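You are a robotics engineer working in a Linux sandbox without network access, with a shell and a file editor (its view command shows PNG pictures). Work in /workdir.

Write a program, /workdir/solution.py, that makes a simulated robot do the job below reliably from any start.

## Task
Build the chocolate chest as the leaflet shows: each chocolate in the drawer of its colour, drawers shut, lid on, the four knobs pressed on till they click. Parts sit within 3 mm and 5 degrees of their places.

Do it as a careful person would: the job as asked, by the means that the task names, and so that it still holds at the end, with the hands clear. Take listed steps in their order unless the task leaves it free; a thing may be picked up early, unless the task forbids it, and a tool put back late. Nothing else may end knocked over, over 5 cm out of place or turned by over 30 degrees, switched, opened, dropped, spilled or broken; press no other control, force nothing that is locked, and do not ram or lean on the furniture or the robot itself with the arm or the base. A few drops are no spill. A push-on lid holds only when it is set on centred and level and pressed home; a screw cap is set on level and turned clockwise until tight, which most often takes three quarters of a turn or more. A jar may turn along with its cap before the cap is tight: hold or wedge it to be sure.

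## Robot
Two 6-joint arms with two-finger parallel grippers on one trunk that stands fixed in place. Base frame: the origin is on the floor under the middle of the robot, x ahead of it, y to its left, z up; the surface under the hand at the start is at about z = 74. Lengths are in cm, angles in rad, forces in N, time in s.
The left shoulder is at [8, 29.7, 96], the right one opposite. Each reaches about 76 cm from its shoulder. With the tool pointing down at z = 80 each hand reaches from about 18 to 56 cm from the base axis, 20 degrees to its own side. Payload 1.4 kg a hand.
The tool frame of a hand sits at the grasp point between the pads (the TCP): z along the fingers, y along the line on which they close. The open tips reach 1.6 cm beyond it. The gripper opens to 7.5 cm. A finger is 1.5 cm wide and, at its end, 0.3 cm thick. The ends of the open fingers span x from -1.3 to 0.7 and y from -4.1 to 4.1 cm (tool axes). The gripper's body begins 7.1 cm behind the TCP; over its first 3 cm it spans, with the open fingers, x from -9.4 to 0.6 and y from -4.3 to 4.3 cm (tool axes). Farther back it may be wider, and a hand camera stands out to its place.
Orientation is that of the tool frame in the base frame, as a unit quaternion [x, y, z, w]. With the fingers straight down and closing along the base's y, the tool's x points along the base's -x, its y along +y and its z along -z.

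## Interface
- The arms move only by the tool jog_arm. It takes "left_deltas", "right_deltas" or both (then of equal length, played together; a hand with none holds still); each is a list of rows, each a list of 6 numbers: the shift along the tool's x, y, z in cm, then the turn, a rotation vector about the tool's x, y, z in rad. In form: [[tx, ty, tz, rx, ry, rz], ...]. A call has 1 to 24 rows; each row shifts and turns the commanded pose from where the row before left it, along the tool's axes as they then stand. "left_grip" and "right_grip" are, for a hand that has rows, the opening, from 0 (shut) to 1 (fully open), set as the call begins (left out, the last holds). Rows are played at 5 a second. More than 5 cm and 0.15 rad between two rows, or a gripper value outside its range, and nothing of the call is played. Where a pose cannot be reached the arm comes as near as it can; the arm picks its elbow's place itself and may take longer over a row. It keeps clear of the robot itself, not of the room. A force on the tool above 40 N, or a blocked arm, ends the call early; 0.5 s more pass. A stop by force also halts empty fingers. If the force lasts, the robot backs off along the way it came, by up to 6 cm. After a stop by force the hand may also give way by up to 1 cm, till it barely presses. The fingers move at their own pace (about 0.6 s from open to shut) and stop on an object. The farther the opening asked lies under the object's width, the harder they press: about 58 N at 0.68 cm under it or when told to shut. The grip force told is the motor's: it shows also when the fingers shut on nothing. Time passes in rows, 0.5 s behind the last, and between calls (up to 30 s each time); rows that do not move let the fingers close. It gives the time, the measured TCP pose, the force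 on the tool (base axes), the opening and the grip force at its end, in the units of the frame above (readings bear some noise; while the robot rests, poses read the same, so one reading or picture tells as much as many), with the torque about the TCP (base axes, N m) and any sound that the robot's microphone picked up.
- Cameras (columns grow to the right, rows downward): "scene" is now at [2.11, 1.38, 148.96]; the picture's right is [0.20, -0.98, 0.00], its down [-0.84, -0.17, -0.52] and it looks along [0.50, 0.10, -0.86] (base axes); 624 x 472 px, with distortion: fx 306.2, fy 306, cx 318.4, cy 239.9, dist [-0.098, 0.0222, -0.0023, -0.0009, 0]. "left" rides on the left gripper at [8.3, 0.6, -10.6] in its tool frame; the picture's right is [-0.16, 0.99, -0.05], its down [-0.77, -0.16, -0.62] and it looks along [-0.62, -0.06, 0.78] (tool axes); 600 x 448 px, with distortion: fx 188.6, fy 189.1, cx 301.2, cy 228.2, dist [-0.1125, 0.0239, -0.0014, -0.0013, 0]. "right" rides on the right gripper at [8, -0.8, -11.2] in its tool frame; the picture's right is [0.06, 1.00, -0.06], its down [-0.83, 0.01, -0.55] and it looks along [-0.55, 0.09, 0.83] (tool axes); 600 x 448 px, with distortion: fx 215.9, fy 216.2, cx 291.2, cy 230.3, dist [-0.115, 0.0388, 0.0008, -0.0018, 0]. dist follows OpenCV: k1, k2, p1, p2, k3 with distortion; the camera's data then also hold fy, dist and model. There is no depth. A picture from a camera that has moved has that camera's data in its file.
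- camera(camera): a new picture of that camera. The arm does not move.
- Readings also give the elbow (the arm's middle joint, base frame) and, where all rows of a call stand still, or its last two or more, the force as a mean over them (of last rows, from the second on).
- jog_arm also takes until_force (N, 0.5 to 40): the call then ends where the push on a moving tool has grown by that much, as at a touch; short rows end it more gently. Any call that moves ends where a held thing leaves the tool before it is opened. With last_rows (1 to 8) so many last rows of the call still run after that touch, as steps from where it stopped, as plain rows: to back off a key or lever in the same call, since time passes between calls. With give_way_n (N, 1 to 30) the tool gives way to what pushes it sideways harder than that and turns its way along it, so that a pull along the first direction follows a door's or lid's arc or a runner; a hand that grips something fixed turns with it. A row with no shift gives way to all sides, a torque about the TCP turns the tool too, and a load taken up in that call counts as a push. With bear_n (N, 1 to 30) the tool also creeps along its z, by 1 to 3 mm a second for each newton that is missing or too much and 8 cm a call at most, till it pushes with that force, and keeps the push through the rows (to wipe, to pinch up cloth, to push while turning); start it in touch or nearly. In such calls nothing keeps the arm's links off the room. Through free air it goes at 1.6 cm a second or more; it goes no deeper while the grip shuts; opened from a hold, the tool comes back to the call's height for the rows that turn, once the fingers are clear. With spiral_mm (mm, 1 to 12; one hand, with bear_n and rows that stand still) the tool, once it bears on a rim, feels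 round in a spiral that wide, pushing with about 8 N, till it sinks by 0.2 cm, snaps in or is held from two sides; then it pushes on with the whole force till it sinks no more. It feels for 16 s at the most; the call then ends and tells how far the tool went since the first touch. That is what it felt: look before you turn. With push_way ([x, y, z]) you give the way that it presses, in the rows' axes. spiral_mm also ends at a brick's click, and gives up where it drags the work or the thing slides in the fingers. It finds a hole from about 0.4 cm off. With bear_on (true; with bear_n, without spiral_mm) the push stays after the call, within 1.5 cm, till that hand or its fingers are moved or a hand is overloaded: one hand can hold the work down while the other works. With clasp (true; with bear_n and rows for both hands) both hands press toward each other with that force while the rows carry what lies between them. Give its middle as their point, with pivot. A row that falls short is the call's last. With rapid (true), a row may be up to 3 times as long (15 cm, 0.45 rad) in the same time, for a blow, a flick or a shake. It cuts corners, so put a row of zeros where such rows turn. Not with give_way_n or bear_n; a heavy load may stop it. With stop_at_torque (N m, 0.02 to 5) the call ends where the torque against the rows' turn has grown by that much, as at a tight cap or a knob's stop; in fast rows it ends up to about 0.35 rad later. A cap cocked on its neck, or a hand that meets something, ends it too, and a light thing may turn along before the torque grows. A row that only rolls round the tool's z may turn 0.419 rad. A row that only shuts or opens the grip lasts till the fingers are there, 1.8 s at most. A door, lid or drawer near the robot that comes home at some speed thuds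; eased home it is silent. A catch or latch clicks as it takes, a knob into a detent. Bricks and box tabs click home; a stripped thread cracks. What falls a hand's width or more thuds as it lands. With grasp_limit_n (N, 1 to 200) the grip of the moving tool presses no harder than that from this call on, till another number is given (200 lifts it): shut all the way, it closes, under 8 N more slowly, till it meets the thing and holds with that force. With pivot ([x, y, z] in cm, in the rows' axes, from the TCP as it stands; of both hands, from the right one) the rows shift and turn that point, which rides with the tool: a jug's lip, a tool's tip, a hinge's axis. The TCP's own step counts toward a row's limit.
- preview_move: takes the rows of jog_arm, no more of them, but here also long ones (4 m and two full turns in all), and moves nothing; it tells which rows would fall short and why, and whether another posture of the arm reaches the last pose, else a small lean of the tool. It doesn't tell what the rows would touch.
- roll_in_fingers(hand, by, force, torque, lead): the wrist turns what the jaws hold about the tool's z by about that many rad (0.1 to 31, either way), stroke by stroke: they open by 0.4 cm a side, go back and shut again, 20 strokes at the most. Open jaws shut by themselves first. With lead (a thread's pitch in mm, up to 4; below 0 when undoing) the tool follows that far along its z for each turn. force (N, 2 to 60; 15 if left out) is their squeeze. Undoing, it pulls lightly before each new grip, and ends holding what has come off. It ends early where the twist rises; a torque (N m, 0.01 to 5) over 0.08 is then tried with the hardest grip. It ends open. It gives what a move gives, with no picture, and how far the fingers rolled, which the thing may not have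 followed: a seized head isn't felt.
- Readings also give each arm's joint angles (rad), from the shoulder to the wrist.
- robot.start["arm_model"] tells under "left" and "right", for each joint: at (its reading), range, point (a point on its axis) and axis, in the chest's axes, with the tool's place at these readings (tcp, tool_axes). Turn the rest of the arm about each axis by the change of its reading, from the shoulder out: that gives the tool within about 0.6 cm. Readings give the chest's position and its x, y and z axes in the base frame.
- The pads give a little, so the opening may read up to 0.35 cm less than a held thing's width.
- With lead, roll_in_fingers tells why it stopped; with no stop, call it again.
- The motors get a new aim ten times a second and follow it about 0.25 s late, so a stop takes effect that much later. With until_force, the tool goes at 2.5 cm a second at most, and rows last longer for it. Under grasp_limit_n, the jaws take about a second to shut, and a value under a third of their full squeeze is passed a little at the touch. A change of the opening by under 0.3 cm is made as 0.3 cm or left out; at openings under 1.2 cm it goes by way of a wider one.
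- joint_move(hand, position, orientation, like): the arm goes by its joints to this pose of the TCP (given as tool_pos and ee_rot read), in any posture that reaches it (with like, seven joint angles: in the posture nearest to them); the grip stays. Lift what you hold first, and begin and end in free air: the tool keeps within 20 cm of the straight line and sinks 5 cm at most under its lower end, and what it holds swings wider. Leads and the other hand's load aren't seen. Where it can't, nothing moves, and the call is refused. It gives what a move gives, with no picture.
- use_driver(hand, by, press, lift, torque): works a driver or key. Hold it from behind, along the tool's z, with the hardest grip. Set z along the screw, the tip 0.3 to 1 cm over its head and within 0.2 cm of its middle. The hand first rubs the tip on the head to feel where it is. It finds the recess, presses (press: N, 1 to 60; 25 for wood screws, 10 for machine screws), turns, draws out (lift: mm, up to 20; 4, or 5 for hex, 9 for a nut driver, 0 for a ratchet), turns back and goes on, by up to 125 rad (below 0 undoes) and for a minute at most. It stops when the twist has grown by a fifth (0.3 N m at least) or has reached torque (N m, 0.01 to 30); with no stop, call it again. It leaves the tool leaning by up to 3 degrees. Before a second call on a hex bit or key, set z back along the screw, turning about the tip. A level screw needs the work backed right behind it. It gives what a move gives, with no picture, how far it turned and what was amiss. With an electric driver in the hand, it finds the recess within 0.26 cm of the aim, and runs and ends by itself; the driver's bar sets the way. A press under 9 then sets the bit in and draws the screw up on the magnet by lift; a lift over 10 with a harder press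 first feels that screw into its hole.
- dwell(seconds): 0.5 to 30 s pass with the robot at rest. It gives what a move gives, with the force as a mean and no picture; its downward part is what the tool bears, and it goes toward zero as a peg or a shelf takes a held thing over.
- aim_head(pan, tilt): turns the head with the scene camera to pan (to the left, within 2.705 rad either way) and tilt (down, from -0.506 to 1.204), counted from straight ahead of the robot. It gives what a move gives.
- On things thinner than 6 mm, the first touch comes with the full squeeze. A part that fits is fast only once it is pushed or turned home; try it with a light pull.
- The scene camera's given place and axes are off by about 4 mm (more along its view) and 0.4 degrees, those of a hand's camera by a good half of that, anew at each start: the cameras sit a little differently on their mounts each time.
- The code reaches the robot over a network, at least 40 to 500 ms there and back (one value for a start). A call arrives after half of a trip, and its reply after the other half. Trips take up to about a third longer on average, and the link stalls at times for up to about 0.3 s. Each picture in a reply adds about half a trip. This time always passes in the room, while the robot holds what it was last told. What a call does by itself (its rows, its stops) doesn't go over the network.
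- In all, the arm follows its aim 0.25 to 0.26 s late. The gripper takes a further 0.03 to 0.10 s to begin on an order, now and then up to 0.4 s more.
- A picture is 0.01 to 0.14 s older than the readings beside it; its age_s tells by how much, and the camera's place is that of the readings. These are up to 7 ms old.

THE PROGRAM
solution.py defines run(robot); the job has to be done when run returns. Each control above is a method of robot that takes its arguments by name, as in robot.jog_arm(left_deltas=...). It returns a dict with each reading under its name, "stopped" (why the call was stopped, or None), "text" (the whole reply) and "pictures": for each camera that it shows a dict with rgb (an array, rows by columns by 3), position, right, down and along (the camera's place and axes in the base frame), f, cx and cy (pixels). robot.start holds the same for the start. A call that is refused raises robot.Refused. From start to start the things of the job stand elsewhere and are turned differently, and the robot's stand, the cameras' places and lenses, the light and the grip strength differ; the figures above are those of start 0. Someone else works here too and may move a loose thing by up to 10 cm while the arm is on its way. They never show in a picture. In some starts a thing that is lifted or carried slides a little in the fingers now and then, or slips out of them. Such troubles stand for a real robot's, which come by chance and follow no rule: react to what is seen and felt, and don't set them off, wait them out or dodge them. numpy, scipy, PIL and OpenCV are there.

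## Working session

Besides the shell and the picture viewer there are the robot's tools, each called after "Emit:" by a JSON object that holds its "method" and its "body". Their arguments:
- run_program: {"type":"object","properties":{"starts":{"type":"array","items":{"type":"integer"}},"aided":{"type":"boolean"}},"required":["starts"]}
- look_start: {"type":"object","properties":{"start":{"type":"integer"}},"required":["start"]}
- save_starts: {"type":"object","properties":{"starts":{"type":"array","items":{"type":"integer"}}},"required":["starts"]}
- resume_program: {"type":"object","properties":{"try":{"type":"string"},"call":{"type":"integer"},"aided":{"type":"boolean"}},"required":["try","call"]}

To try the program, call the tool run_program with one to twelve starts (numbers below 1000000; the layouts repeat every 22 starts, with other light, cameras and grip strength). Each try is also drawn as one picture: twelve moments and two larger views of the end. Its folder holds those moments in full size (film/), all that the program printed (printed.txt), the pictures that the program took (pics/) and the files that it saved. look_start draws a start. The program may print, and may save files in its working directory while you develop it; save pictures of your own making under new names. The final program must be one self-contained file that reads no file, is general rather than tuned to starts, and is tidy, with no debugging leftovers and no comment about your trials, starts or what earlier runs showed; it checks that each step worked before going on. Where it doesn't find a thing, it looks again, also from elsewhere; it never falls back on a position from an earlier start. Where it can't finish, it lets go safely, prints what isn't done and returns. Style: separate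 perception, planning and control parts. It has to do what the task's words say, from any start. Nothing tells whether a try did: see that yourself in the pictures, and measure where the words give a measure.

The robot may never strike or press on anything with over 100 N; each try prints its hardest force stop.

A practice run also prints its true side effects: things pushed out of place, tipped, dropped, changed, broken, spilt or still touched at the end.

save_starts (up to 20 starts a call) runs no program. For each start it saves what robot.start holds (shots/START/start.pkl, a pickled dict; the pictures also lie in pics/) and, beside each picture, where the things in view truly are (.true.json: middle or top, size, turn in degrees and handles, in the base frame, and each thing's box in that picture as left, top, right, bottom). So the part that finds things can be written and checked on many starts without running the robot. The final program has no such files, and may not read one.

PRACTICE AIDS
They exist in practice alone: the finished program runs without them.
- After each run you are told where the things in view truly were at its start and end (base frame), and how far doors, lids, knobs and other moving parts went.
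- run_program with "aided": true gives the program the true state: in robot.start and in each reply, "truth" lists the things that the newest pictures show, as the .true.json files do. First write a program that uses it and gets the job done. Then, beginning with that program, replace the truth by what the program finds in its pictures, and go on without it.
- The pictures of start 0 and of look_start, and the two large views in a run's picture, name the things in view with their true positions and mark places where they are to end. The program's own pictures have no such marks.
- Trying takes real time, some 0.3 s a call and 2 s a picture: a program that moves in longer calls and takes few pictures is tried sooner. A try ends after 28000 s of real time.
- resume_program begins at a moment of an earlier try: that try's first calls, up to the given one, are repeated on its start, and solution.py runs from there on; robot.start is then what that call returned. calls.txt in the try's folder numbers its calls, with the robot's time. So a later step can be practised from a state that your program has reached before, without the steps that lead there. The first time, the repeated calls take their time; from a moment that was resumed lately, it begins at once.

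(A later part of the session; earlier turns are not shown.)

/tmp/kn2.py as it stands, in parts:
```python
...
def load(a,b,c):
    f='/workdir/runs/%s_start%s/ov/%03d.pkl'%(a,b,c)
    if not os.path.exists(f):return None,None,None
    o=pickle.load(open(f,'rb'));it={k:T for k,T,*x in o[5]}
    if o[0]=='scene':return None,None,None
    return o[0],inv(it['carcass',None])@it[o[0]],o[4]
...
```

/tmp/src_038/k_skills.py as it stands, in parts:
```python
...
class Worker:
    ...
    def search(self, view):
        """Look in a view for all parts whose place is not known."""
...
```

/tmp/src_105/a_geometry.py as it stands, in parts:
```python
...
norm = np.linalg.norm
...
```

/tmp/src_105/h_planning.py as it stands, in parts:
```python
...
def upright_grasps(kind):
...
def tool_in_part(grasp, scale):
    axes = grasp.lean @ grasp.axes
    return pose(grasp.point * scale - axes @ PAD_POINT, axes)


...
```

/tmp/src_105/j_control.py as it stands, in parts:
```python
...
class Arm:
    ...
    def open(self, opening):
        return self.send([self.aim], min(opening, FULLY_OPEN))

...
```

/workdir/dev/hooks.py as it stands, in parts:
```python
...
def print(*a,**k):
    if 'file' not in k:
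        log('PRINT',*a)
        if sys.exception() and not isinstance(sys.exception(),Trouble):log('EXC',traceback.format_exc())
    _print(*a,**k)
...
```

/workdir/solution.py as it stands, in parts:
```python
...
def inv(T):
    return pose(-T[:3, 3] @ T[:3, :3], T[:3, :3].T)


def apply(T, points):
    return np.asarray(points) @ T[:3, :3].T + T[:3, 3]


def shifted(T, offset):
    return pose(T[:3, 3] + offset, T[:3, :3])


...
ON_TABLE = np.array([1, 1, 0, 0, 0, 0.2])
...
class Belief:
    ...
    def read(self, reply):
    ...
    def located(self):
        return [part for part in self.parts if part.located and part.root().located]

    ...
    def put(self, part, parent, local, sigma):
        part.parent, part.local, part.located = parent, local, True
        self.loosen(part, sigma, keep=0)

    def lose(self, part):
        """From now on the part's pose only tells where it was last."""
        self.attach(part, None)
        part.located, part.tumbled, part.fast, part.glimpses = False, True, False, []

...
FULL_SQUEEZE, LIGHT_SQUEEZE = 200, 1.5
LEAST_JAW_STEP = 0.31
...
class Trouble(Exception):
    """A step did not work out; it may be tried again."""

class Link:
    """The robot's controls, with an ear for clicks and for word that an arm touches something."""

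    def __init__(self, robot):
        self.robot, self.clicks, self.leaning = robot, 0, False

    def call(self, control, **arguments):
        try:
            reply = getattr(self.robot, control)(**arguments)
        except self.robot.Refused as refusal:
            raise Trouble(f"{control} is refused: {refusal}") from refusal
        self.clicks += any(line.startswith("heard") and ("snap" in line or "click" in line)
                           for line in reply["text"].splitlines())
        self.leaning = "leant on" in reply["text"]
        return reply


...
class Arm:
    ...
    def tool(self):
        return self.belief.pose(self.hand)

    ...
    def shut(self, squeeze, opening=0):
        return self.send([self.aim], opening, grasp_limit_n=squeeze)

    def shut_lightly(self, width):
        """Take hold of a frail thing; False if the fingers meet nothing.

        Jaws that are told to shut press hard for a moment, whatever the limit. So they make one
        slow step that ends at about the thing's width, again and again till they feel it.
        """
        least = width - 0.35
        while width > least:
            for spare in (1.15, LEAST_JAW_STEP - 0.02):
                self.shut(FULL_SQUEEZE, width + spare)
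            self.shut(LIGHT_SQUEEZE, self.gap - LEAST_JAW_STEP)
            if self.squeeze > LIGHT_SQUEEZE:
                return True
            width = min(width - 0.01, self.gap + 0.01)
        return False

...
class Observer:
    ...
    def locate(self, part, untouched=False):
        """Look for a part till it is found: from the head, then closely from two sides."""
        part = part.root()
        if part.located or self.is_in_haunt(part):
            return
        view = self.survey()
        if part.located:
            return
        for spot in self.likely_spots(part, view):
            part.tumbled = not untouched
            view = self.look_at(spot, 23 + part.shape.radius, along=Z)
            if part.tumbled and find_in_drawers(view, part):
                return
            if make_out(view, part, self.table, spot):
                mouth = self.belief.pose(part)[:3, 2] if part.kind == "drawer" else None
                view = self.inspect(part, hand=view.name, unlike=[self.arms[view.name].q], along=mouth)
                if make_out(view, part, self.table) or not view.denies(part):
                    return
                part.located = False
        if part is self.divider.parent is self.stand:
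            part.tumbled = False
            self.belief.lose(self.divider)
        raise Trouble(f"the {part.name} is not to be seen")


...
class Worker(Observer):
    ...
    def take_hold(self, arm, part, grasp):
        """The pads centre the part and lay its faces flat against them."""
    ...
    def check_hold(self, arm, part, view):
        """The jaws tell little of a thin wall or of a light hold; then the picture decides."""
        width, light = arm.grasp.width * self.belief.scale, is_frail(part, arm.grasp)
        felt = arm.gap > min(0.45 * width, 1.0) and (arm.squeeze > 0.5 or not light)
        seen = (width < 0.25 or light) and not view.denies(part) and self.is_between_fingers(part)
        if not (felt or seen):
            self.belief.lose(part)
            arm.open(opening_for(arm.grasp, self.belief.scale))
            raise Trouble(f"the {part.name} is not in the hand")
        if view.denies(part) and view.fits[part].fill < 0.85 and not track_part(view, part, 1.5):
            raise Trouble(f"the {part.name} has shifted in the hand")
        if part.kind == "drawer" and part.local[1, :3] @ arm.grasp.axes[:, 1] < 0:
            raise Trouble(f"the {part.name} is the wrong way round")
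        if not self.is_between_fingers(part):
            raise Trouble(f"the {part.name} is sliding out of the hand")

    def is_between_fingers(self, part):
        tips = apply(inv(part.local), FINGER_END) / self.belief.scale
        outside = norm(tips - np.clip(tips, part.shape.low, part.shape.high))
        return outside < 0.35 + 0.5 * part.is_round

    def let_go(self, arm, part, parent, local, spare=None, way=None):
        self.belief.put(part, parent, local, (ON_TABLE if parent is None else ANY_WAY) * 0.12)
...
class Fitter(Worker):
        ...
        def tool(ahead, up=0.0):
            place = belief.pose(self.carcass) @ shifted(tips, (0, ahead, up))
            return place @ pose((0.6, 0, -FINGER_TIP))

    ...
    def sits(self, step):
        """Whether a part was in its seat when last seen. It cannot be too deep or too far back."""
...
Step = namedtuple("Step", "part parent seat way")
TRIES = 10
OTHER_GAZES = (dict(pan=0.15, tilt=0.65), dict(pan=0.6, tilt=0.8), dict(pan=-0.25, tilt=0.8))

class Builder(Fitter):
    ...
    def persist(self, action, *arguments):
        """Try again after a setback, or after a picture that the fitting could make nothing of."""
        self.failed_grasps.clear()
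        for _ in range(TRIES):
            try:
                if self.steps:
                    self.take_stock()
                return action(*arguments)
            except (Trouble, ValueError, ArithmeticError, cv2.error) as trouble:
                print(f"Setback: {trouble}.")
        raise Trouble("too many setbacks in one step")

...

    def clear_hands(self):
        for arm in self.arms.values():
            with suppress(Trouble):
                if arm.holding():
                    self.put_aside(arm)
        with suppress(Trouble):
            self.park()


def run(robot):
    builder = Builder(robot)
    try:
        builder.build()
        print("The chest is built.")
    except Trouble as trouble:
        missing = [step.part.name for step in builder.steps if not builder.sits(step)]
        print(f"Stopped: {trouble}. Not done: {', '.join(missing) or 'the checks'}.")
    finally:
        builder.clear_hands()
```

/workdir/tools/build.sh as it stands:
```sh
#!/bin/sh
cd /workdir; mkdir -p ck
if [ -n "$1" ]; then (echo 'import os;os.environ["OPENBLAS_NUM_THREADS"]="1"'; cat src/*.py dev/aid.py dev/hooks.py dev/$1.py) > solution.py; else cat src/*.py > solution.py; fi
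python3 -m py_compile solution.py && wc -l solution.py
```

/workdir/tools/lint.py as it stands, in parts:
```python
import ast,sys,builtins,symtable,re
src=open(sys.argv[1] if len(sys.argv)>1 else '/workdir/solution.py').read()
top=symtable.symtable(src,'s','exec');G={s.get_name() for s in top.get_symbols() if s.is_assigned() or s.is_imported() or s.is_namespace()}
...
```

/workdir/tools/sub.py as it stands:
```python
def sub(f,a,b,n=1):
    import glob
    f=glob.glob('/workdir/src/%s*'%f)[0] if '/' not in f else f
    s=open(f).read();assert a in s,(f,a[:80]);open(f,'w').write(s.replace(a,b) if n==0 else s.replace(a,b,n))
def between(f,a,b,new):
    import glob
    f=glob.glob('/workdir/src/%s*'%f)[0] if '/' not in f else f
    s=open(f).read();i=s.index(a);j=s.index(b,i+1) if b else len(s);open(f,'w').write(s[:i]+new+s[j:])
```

View /tmp/ov.png

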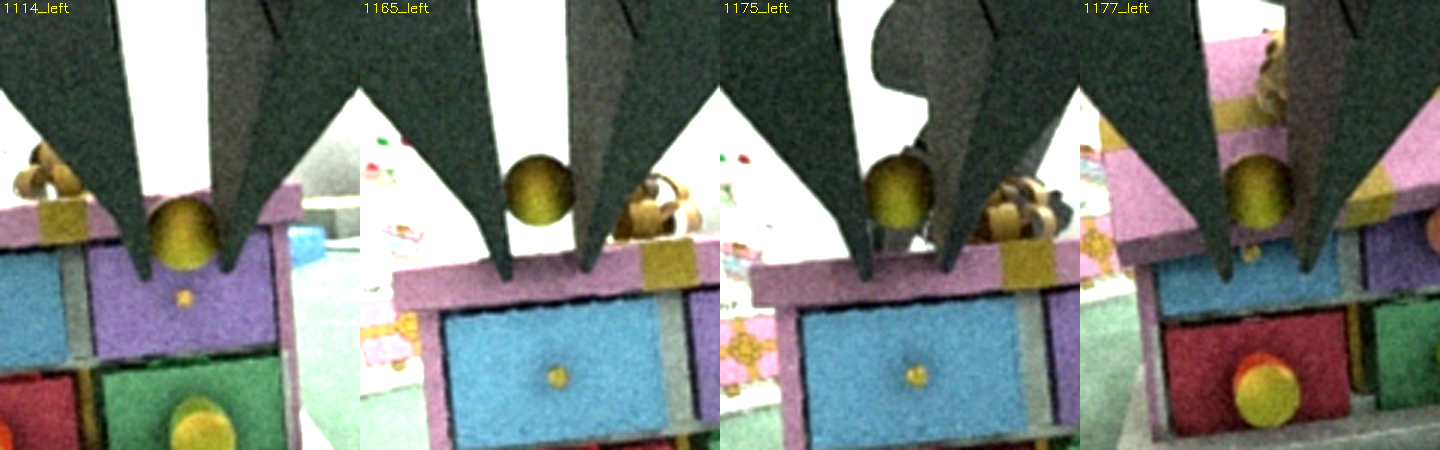

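```bash
cd /workdir && python3 - <<'E'
import glob,re,numpy as np
rows=[]
for f in sorted(glob.glob('/workdir/runs/*/log.txt')):
    r=f.split('/')[-2]
    if int(r[:3])<83: continue
    cur=None
    for l in open(f):
        if ' PICK ' in l: name=l;cur=None
        elif ' gap ' in l and 'PICK knob' in name: cur=np.zeros(6);top=np.zeros(2);st=0;n0=l.split()[0]
        elif cur is not None:
            m=re.search(r'look . .*?\| knob \d [\d.]+ [\d.]+ [\d.]+ \[([^\]]*)\]',l)
            if m: cur+=np.array(m.group(1).split(),float)
            if ' STEER ' in l or 'SETDOWN' in l: top=np.maximum(top,[np.linalg.norm(cur[:3]+np.cross(np.radians(cur[3:]),[0,0,12.5])),np.linalg.norm(cur[3:])]);st+=' STEER ' in l
            if 'INSERTED' in l or 'PRINT' in l or 'SETDOWN' in l:
                rows.append((*top.round(1),st,r,n0,l.split('] ')[1][:34].strip()));cur=None
A=np.array([r[:2] for r in rows]);print(len(rows),np.percentile(A,[50,90,95,99],axis=0).T.round(1))
for r in sorted(rows,key=lambda r:-r[0])[:14]:print(*r)
print()
for r in sorted(rows,key=lambda r:-r[1])[:6]:print(*r)
E
sed -n 108,135p src/h_planning.py; grep -n -A8 'def settled' src/h_planning.py
```

```text
422 [[0.7 1.3 1.6 3.7]
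 [0.6 1.6 1.9 2.9]]
8.9 1.1 0 099_start1075 [1006 SETDOWN knob [40. 24.
4.3 0.4 0 095_start1053 [1054 SETDOWN knob [40. 24.
4.3 2.0 4 099_start1071 [933 INSERTED knob [   0.2   -0.2   -0.
4.2 0.6 0 107_start1119 [1083 SETDOWN knob [40. 24.
3.9 0.1 0 107_start1097 [1058 SETDOWN knob [44. 24.
3.0 1.8 2 096_start1057 [838 INSERTED knob [ -0.1  -0.2   1.3
2.9 1.4 10 096_start1082 [979 PRINT Setback: the knob does not g
2.5 0.6 0 105_start1092 [964 SETDOWN knob [24. 18.
2.4 2.5 9 095_start1054 [746 INSERTED knob [-0.2 -0.5  0.7  0.7
2.3 0.2 0 107_start1097 [80 SETDOWN knob [ 36. -12.
2.0 0.9 0 105_start1092 [847 SETDOWN knob [40. 18.
1.9 0.9 2 085_start1041 [833 INSERTED knob [-0.1 -0.4  1.   0.7
1.9 2.0 2 105_start1100 [907 INSERTED knob [   0.    -0.4    0.
1.9 1.6 10 107_start1119 [856 PRINT Setback: the knob does not g

1.8 3.9 4 099_start1086 [1137 INSERTED knob [  0.6   0.1  -0.1
1.4 3.3 4 095_start1051 [733 INSERTED knob [  0.2  -0.3   0.5
0.8 3.0 5 096_start1061 [839 INSERTED knob [ 0.5 -0.7  0.8  0.5
0.9 3.0 8 107_start1102 [921 INSERTED knob [ -0.    0.6   0.1
0.8 2.9 8 086_start1047 [699 INSERTED knob [  1.7  -0.5   1.1
0.8 2.9 4 107_start1119 [785 INSERTED knob [ 1.  -0.2  1.   0.7
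ON_THE_SIDE = [rot_x(rad(angle)) for angle in (90, 108, -108)]
WORK_DEPTH = 65


def pinches(style, points, closing, width, spare, pitches, cost=0.0, leans=(0,), short=0.0, press=None):
    """Grasps that close along `closing` on each point, pitched about that axis by some degrees.

    A lean tips the pads out of true as they close, for more reach; the part then follows them.
    The pads stay `short` of the point. Before they close they move on by `press`, into touch.
    """
    for point, side, pitch, lean in itertools.product(points, (1, -1), pitches, leans):
        heading = math.atan2(-side * closing[0], side * closing[1])
        axes = tool_axes(heading, rad(pitch), side * closing[2] * QUARTER)
        yield SimpleNamespace(style=style, point=point - axes[:, 2] * short, width=width, spare=spare,
                              axes=axes, heading=heading, pitch=pitch, press=press,
                              lean=rot_exp(np.cross(Z, closing) * rad(lean)),
                              cost=cost + 0.25 * abs(lean) + 0.03 * lean ** 2)


_, PEG_GRASP = pinches("peg", [(0, -4.45, 1.45)], X, 0.4, 2.4, (42,), press=0.35 * Y)


@lru_cache(maxsize=None)
def upright_grasps(kind):
    slopes = (-25, 0, 15, 30, 42, 53)
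    if kind == "carcass":
        sides = [(x, y, 7.9) for x in (-6.31, 6.31) for y in (-1.2, 1.0)]
        return [*pinches("wall", sides, X, 0.32, 2.5, slopes, 0.3),
200:def settled(grasp):
201-    return SimpleNamespace(**{**vars(grasp), "lean": np.eye(3), "cost": 0.0})
202-
203-
204-def opening_for(grasp, scale, spare=None):
205-    return min(grasp.width * scale + (spare or grasp.spare), FULLY_OPEN)
206-
207-
208-def backed_off(T, distance, way=None):
```

```bash
cd /workdir && python3 - <<'E'
exec(open('tools/sub.py').read())
sub('j_','''            self.shut(LIGHT_SQUEEZE, self.gap - LEAST_JAW_STEP)
            if self.squeeze > LIGHT_SQUEEZE:
                return True
''','''            if self.gap > width + 0.1:
                self.shut(LIGHT_SQUEEZE, self.gap - LEAST_JAW_STEP)
                if self.squeeze > LIGHT_SQUEEZE:
                    return True
''')
sub('j_','''class Link:
''','''class Missing(Trouble):
    """A part has been looked for everywhere in vain."""


class Link:
''')
sub('k_','''        raise Trouble(f"the {part.name} is not to be seen")
''','''        if part is self.lid.parent:
            self.belief.lose(self.lid)
        raise Missing(f"the {part.name} is not to be seen")
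''')
sub('k_','''            raise Trouble(f"the {part.name} is sliding out of the hand")
''','''            raise Trouble(f"the {part.name} is sliding out of the hand")
        if part.kind == "knob" and self.shift_in_hand(arm, part) > 0.55:
            raise Trouble("the knob is off the middle of the pads")

    def shift_in_hand(self, arm, part):
        middle = part.shape.middle * self.belief.scale
        return norm(apply(tool_in_part(arm.grasp, self.belief.scale) @ part.local, middle) - middle)
''')
sub('m_','''TRIES = 10
''','''TRIES, SEARCHES = 10, 3
''')
sub('m_','''        for _ in range(TRIES):
            try:
''','''        searches = 0
        for _ in range(TRIES):
            try:
''')
sub('m_','''                print(f"Setback: {trouble}.")
''','''                searches += isinstance(trouble, Missing)
                if searches == SEARCHES:
                    raise
                print(f"Setback: {trouble}.")
''')
sub('m_','''    def clear_hands(self):
''','''    def unfinished(self):
        seen = self.belief.located()
        names = [step.part.name for step in self.steps if not (step.part in seen and self.sits(step))]
        return names or ["the last check" if self.steps else "the whole job"]

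    def clear_hands(self):
''')
sub('m_','''        missing = [step.part.name for step in builder.steps if not builder.sits(step)]
        print(f"Stopped: {trouble}. Not done: {', '.join(missing) or 'the checks'}.")
''','''        print(f"Stopped: {trouble}. Not done or in doubt: {', '.join(builder.unfinished())}.")
''')
E
tools/build.sh; awk 'length>105' solution.py | wc -l; md5sum solution.py; grep -n -A6 'def tool_in_part' src/h_planning.py; sed -n 150,198p src/h_planning.py
cat > /tmp/t.py <<'E'
import pickle,glob
exec(open('/workdir/solution.py').read())
start=pickle.load(open(sorted(glob.glob('/workdir/shots/*/start.pkl'))[0],'rb'))
class R:
    class Refused(Exception):pass
    def __init__(s):s.start=start
    def __getattr__(s,k):
        def f(**kw):raise s.Refused('no')
        return f
b=Builder(R());k=b.knobs[0];arm=b.arms['left'];worst=0
gs=list(upright_grasps('knob'))
for g in gs:
    T=arm.tool@inv(tool_in_part(g,b.belief.scale));b.belief.put(k,None,shifted(T,-Z*b.belief.table),ON_TABLE*0.03)
    b.take_hold(arm,k,g);worst=max(worst,b.shift_in_hand(arm,k))
print(len(gs),'worst nominal shift',worst);k.local=shifted(k.local,X);print(b.shift_in_hand(arm,k))
def m():raise Missing('the x is not to be seen')
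try:Builder(R()).persist(m)
except Trouble as t:print('raised',t)
run(R())
E
python3 /tmp/t.py | uniq
```

```text
3345 solution.py
0
3f7a2be0f5bc44dc9eeb463cd14448a3  solution.py
195:def tool_in_part(grasp, scale):
196-    axes = grasp.lean @ grasp.axes
197-    return pose(grasp.point * scale - axes @ PAD_POINT, axes)
198-
199-
200-def settled(grasp):
201-    return SimpleNamespace(**{**vars(grasp), "lean": np.eye(3), "cost": 0.0})
                *pinches("ends", [(0, 0, 2.4)], Y, 6.42, 2.0, slopes, 1.5)]
    point, width, spare, slopes = {"lid": (2.15 * Z, 3.6, 3.4, (0, 15, 30, 42)),
                                   "chocolate": (1.6 * Z, 2.72, 1.8, (0, 10, 20, 30, 42)),
                                   "knob": (1.65 * Z, 1.7, 1.8, (-40, 0, 20, 35, 45))}[kind]
    return [grasp for closing in [rot_z(k * math.pi / 12) @ X for k in range(12)] for grasp in (
        *pinches("round", [point], closing, width, spare, slopes),
        *pinches("round", [point], closing, width, spare, (48, 52, 54.5), short=0.2))]


@lru_cache(maxsize=None)
def turning_grasps(kind):
    """Grasps from all round, for parts that have fallen over."""
    around = [quarter + pitch for quarter in range(-180, 180, 90) for pitch in (0, 20, 40, 50, 70)]
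    if kind == "carcass":
        sides = [(x, y, 8.0) for x in (-6.31, 6.31) for y in (-2.2, 0.5)]
        return [*pinches("wall", sides, X, 0.32, 2.5, around, 0.5),
                *pinches("wall", [(x, 3.66, 8.2) for x in (-2, 2)], Y, 0.32, 2.5, around, 0.5)]
    if kind == "drawer":
        return [*pinches("sides", [(0, y, 1.65) for y in (-2.0, 2.0)], X, 5.33, 2.0, around, 0.5),
                *pinches("sides", [(x, 2.0, 1.65) for x in (-2.45, 2.45)], Z, 3.29, 2.5, around, 1.0)]
    if kind == "shelf":
        return [*pinches("middle", [(0, y, 2.2) for y in (-2.0, 2.0)], X, 0.72, 2.5, around, 0.5),
                *pinches("ends", [(x, 0, 1.0) for x in (-5.9, 0, 5.9)], Y, 6.42, 2.0, around, 1.5)]
    if kind == "divider":
        return [grasp for side in (1, -1)
                for grasp in pinches("edges", [(side * 0.95, y, 1.72) for y in (-2, 0, 2)], Z, 3.44,
                                     1.6, around, 1.0, press=-0.55 * side * X)
                if grasp.axes[0, 2] * side < -0.6]
    if kind == "lid":
        return []
    points, width, length = {"chocolate": ([Z], 2.72, 2.27),
                             "knob": ([1.25 * Z, 0.95 * Z], 1.7, 1.84)}[kind]
    return [grasp for short in (0.15, 0.5) for grasp in (
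        *pinches("round", points, X, width, 2.2, around, 0.3 + short, short=short),
        *pinches("ends", [Z * length / 2], Z, length, 2.2, around, 2.0 + short, short=short))]


def lies_upright(belief, part):
    return tilt_of(belief.pose(part)) < 0.15


def lies_flat(belief, part):
    return part.kind == "divider" and abs(belief.pose(part)[2, 0]) > 0.95


def tool_in_part(grasp, scale):
    axes = grasp.lean @ grasp.axes
    return pose(grasp.point * scale - axes @ PAD_POINT, axes)

192 worst nominal shift 1.3199396767078982e-14
0.9999999999999951
Setback: the x is not to be seen.
raised the x is not to be seen
Setback: jog_arm is refused: no.
Stopped: too many setbacks in one step. Not done or in doubt: the whole job.
```

```bash
cd /workdir && md5sum solution.py final_110.py && wc -l solution.py && python3 -c "import ast;ast.parse(open('solution.py').read());print('ok')" && diff final_110.py solution.py | head -150; free -m
```

```text
3f7a2be0f5bc44dc9eeb463cd14448a3  solution.py
0a4a0fc8d3327aa830a676eec864c9e4  final_110.py
3345 solution.py
ok
2228a2229,2232
> class Missing(Trouble):
>     """A part has been looked for everywhere in vain."""
> 
> 
2401,2403c2405,2408
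<             self.shut(LIGHT_SQUEEZE, self.gap - LEAST_JAW_STEP)
<             if self.squeeze > LIGHT_SQUEEZE:
<                 return True
---
>             if self.gap > width + 0.1:
>                 self.shut(LIGHT_SQUEEZE, self.gap - LEAST_JAW_STEP)
>                 if self.squeeze > LIGHT_SQUEEZE:
>                     return True
2668c2673,2675
<         raise Trouble(f"the {part.name} is not to be seen")
---
>         if part is self.lid.parent:
>             self.belief.lose(self.lid)
>         raise Missing(f"the {part.name} is not to be seen")
2792a2800,2805
>         if part.kind == "knob" and self.shift_in_hand(arm, part) > 0.55:
>             raise Trouble("the knob is off the middle of the pads")
> 
>     def shift_in_hand(self, arm, part):
>         middle = part.shape.middle * self.belief.scale
>         return norm(apply(tool_in_part(arm.grasp, self.belief.scale) @ part.local, middle) - middle)
3161c3174
< TRIES = 10
---
> TRIES, SEARCHES = 10, 3
3290a3304
>         searches = 0
3296a3311,3313
>                 searches += isinstance(trouble, Missing)
>                 if searches == SEARCHES:
>                     raise
3305a3323,3327
>     def unfinished(self):
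>         seen = self.belief.located()
>         names = [step.part.name for step in self.steps if not (step.part in seen and self.sits(step))]
>         return names or ["the last check" if self.steps else "the whole job"]
> 
3321,3322c3343
<         missing = [step.part.name for step in builder.steps if not builder.sits(step)]
<         print(f"Stopped: {trouble}. Not done: {', '.join(missing) or 'the checks'}.")
---
>         print(f"Stopped: {trouble}. Not done or in doubt: {', '.join(builder.unfinished())}.")
               total        used        free      shared  buff/cache   available
Mem:            3983         420        3380          13         467        3563
Swap:              0           0           0
```

```bash
cd /workdir && cat tools/ends110.py | head -80; cat tools/upper.py; ls
```

```text
import numpy as np,math
exec(open('/workdir/final_110.py').read())
# carcass xyz yaw | divider | shelf | lid | 4 drawers (LL, LR, UL, UR) | 2 lower chocolates | 4 knobs ; table-ish z from knob at start
E={
523:("42.9 -2.9 77.2 -130","43.0 -3.1 75.4","43.0 -3.0 78.7","43.0 -2.9 82.0","44.7 -0.6 75.3;40.9 -5.1 75.3;44.7 -0.6 78.8;40.9 -5.0 78.8","45.0 -0.8 75.1;40.9 -5.3 75.1","38.0 -2.6 75.3;41.9 1.9 75.3;38.1 -2.6 78.8;41.8 1.9 78.8"),
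524:("40.4 -4.1 79.3 -135","40.6 -4.3 77.3","40.6 -4.3 81.1","40.6 -4.3 84.9","42.6 -1.7 77.2;38.0 -6.3 77.2;42.6 -1.6 81.1;38.0 -6.3 81.1","42.9 -1.9 76.9;38.1 -6.6 76.9","39.5 1.3 77.2;35.0 -3.3 77.2;35.0 -3.4 81.1;39.6 1.4 81.1"),
525:("40.3 -4.1 79.3 -135","40.5 -4.3 77.3","40.5 -4.3 81.0","40.5 -4.2 84.6","42.4 -1.8 77.2;37.9 -6.3 77.2;42.5 -1.7 81.0;38.0 -6.2 81.0","42.5 -1.9 77.0;38.1 -6.6 77.0","39.5 1.1 77.2;35.0 -3.4 77.2;39.6 1.1 81.0;35.2 -3.2 81.0"),
526:("42.7 3.2 77.8 -125","42.9 3.1 76.0","42.9 3.0 79.4","42.8 3.2 82.7","44.2 5.6 75.9;40.9 1.0 75.9;44.2 5.6 79.4;40.8 0.9 79.4","44.4 5.4 75.7;41.1 0.7 75.7","41.1 7.8 79.4;37.9 3.1 75.9;41.1 7.7 75.9;37.8 3.0 79.4"),
527:("41.0 -5.1 78.2 -134","41.2 -5.2 76.4","41.2 -5.3 79.8","41.3 -5.2 83.1","43.0 -2.9 76.3;38.9 -7.0 76.3;42.8 -3.0 79.8;38.8 -7.1 79.8","43.2 -3.0 76.1;39.1 -7.2 76.1","40.1 -0.4 79.8;36.1 -4.5 79.8;36.2 -4.4 76.3;40.3 -0.2 76.3"),
528:("41.1 -5.4 78.6 -135","41.2 -5.5 76.6","41.2 -5.6 80.2","41.2 -5.4 83.8","43.1 -3.0 76.5;38.7 -7.5 76.5;43.1 -3.1 80.3;38.7 -7.5 80.3","43.4 -3.1 76.3;39.0 -7.7 76.3","35.8 -4.6 76.5;40.2 -0.2 80.3;35.8 -4.7 80.3;40.3 -0.1 76.5"),
530:("42.0 -2.2 77.5 -133","42.2 -2.4 75.7","42.2 -2.4 79.1","42.1 -2.4 82.5","43.9 0.0 75.6;39.9 -4.2 75.6;43.9 0.0 79.2;39.9 -4.2 79.2","44.1 -0.1 75.4;40.2 -4.5 75.4","41.1 2.6 75.6;37.1 -1.6 79.2;41.2 2.7 79.2;37.1 -1.6 75.6"),
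531:("41.6 -2.6 79.0 -132","41.8 -2.7 77.2","41.8 -2.7 80.6","41.8 -2.8 83.9","43.4 -0.3 77.1;39.6 -4.6 77.1;43.5 -0.2 80.6;39.6 -4.6 80.6","43.6 -0.4 76.9;39.8 -4.8 76.9","36.8 -2.1 77.1;40.6 2.2 77.1;40.7 2.3 80.6;36.8 -2.1 80.6"),
532:("44.7 4.4 79.3 -125","44.8 4.3 77.3","44.9 4.2 81.1","44.9 4.4 84.9","46.5 7.3 77.2;42.6 1.8 77.2;46.4 7.2 81.2;42.6 1.8 81.2","46.9 7.0 77.0;42.8 1.6 77.0","43.0 9.7 77.2;39.1 4.2 77.2;43.0 9.6 81.2;39.1 4.2 81.2")}
P=lambda s:np.array([[float(x) for x in r.split()] for r in s.split(';')])
for n,(c,dv,sh,ld,dr,ch,kn) in E.items():
    c=P(c)[0];dr=P(dr);k=(P(ld)[0,2]-P(dv)[0,2])/(8.2+1.55-0.79-1.72)
    C=pose(c[:3]-Z*4.52*k,rot_z(rad(c[3])));L=lambda p:apply(inv(C),p)
    w=lambda T,kind,f=None:apply(T,shape_of(kind,f).middle)*k
    e={a:norm(L(P(p)[0])-w(SEATS[a],a)) for a,p in (('divider',dv),('shelf',sh),('lid',ld))}
    e['drawers']=max(norm(L(p)-w(B,'drawer','red')) for p,B in zip(dr,BAYS))
    e['lower chocs']=max(norm(L(p)-w(B@CUP,'chocolate','red')) for p,B in zip(P(ch),BAYS))
    e['knobs']=max(min(norm(L(p)-w(B@PEG,'knob')) for p in P(kn)) for B in BAYS)
    print(n,'scale %.2f'%k,{a:round(10*float(v),1) for a,v in e.items()})
# upper.py RUN start:scene_pic ... : leaflet panels and the open chest before the lid goes on
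import cv2,glob,json,sys,numpy as np
def proj(j,p):
    R=np.array([j['right'],j['down'],j['along']]);K=np.array([[j['f'],0,j['cx']],[0,j['fy'],j['cy']],[0,0,1]])
    return cv2.projectPoints((np.array(p,float)-j['position'])@R.T,np.zeros(3),np.zeros(3),K,np.array(j['dist'],float))[0][:,0]
ims=[]
for a in sys.argv[2:]:
    s,n=a.split(':');d=f'/workdir/runs/{sys.argv[1]}_start{s}/pics/'
    j=json.load(open(d+f'{n}_scene.json'));im=cv2.imread(d+f'{n}_scene.png')
    u,v=proj(j,[(42,-1,80)])[0].astype(int)
    A=cv2.resize(im[v-50:v+50,u-50:u+50],(220,220),interpolation=cv2.INTER_CUBIC)
    u,v=proj(j,[(80,15,88)])[0].astype(int)
    B=cv2.resize(im[max(v-60,0):v+60,u-100:u+100],(366,220),interpolation=cv2.INTER_CUBIC)
    M=np.clip(np.hstack([A*1.9,B*1.5]),0,255).astype('u1');cv2.putText(M,a,(2,14),0,0.5,(0,255,255));ims.append(M)
ims+=[ims[0]*0]*(len(ims)%2)
cv2.imwrite('/tmp/ov.png',np.vstack([np.hstack(ims[i:i+2]) for i in range(0,len(ims),2)]))
__pycache__
ck
dev
final_108.py
final_110.py
pics
runs
shots
solution.py
src
start0
tmp
tools
```

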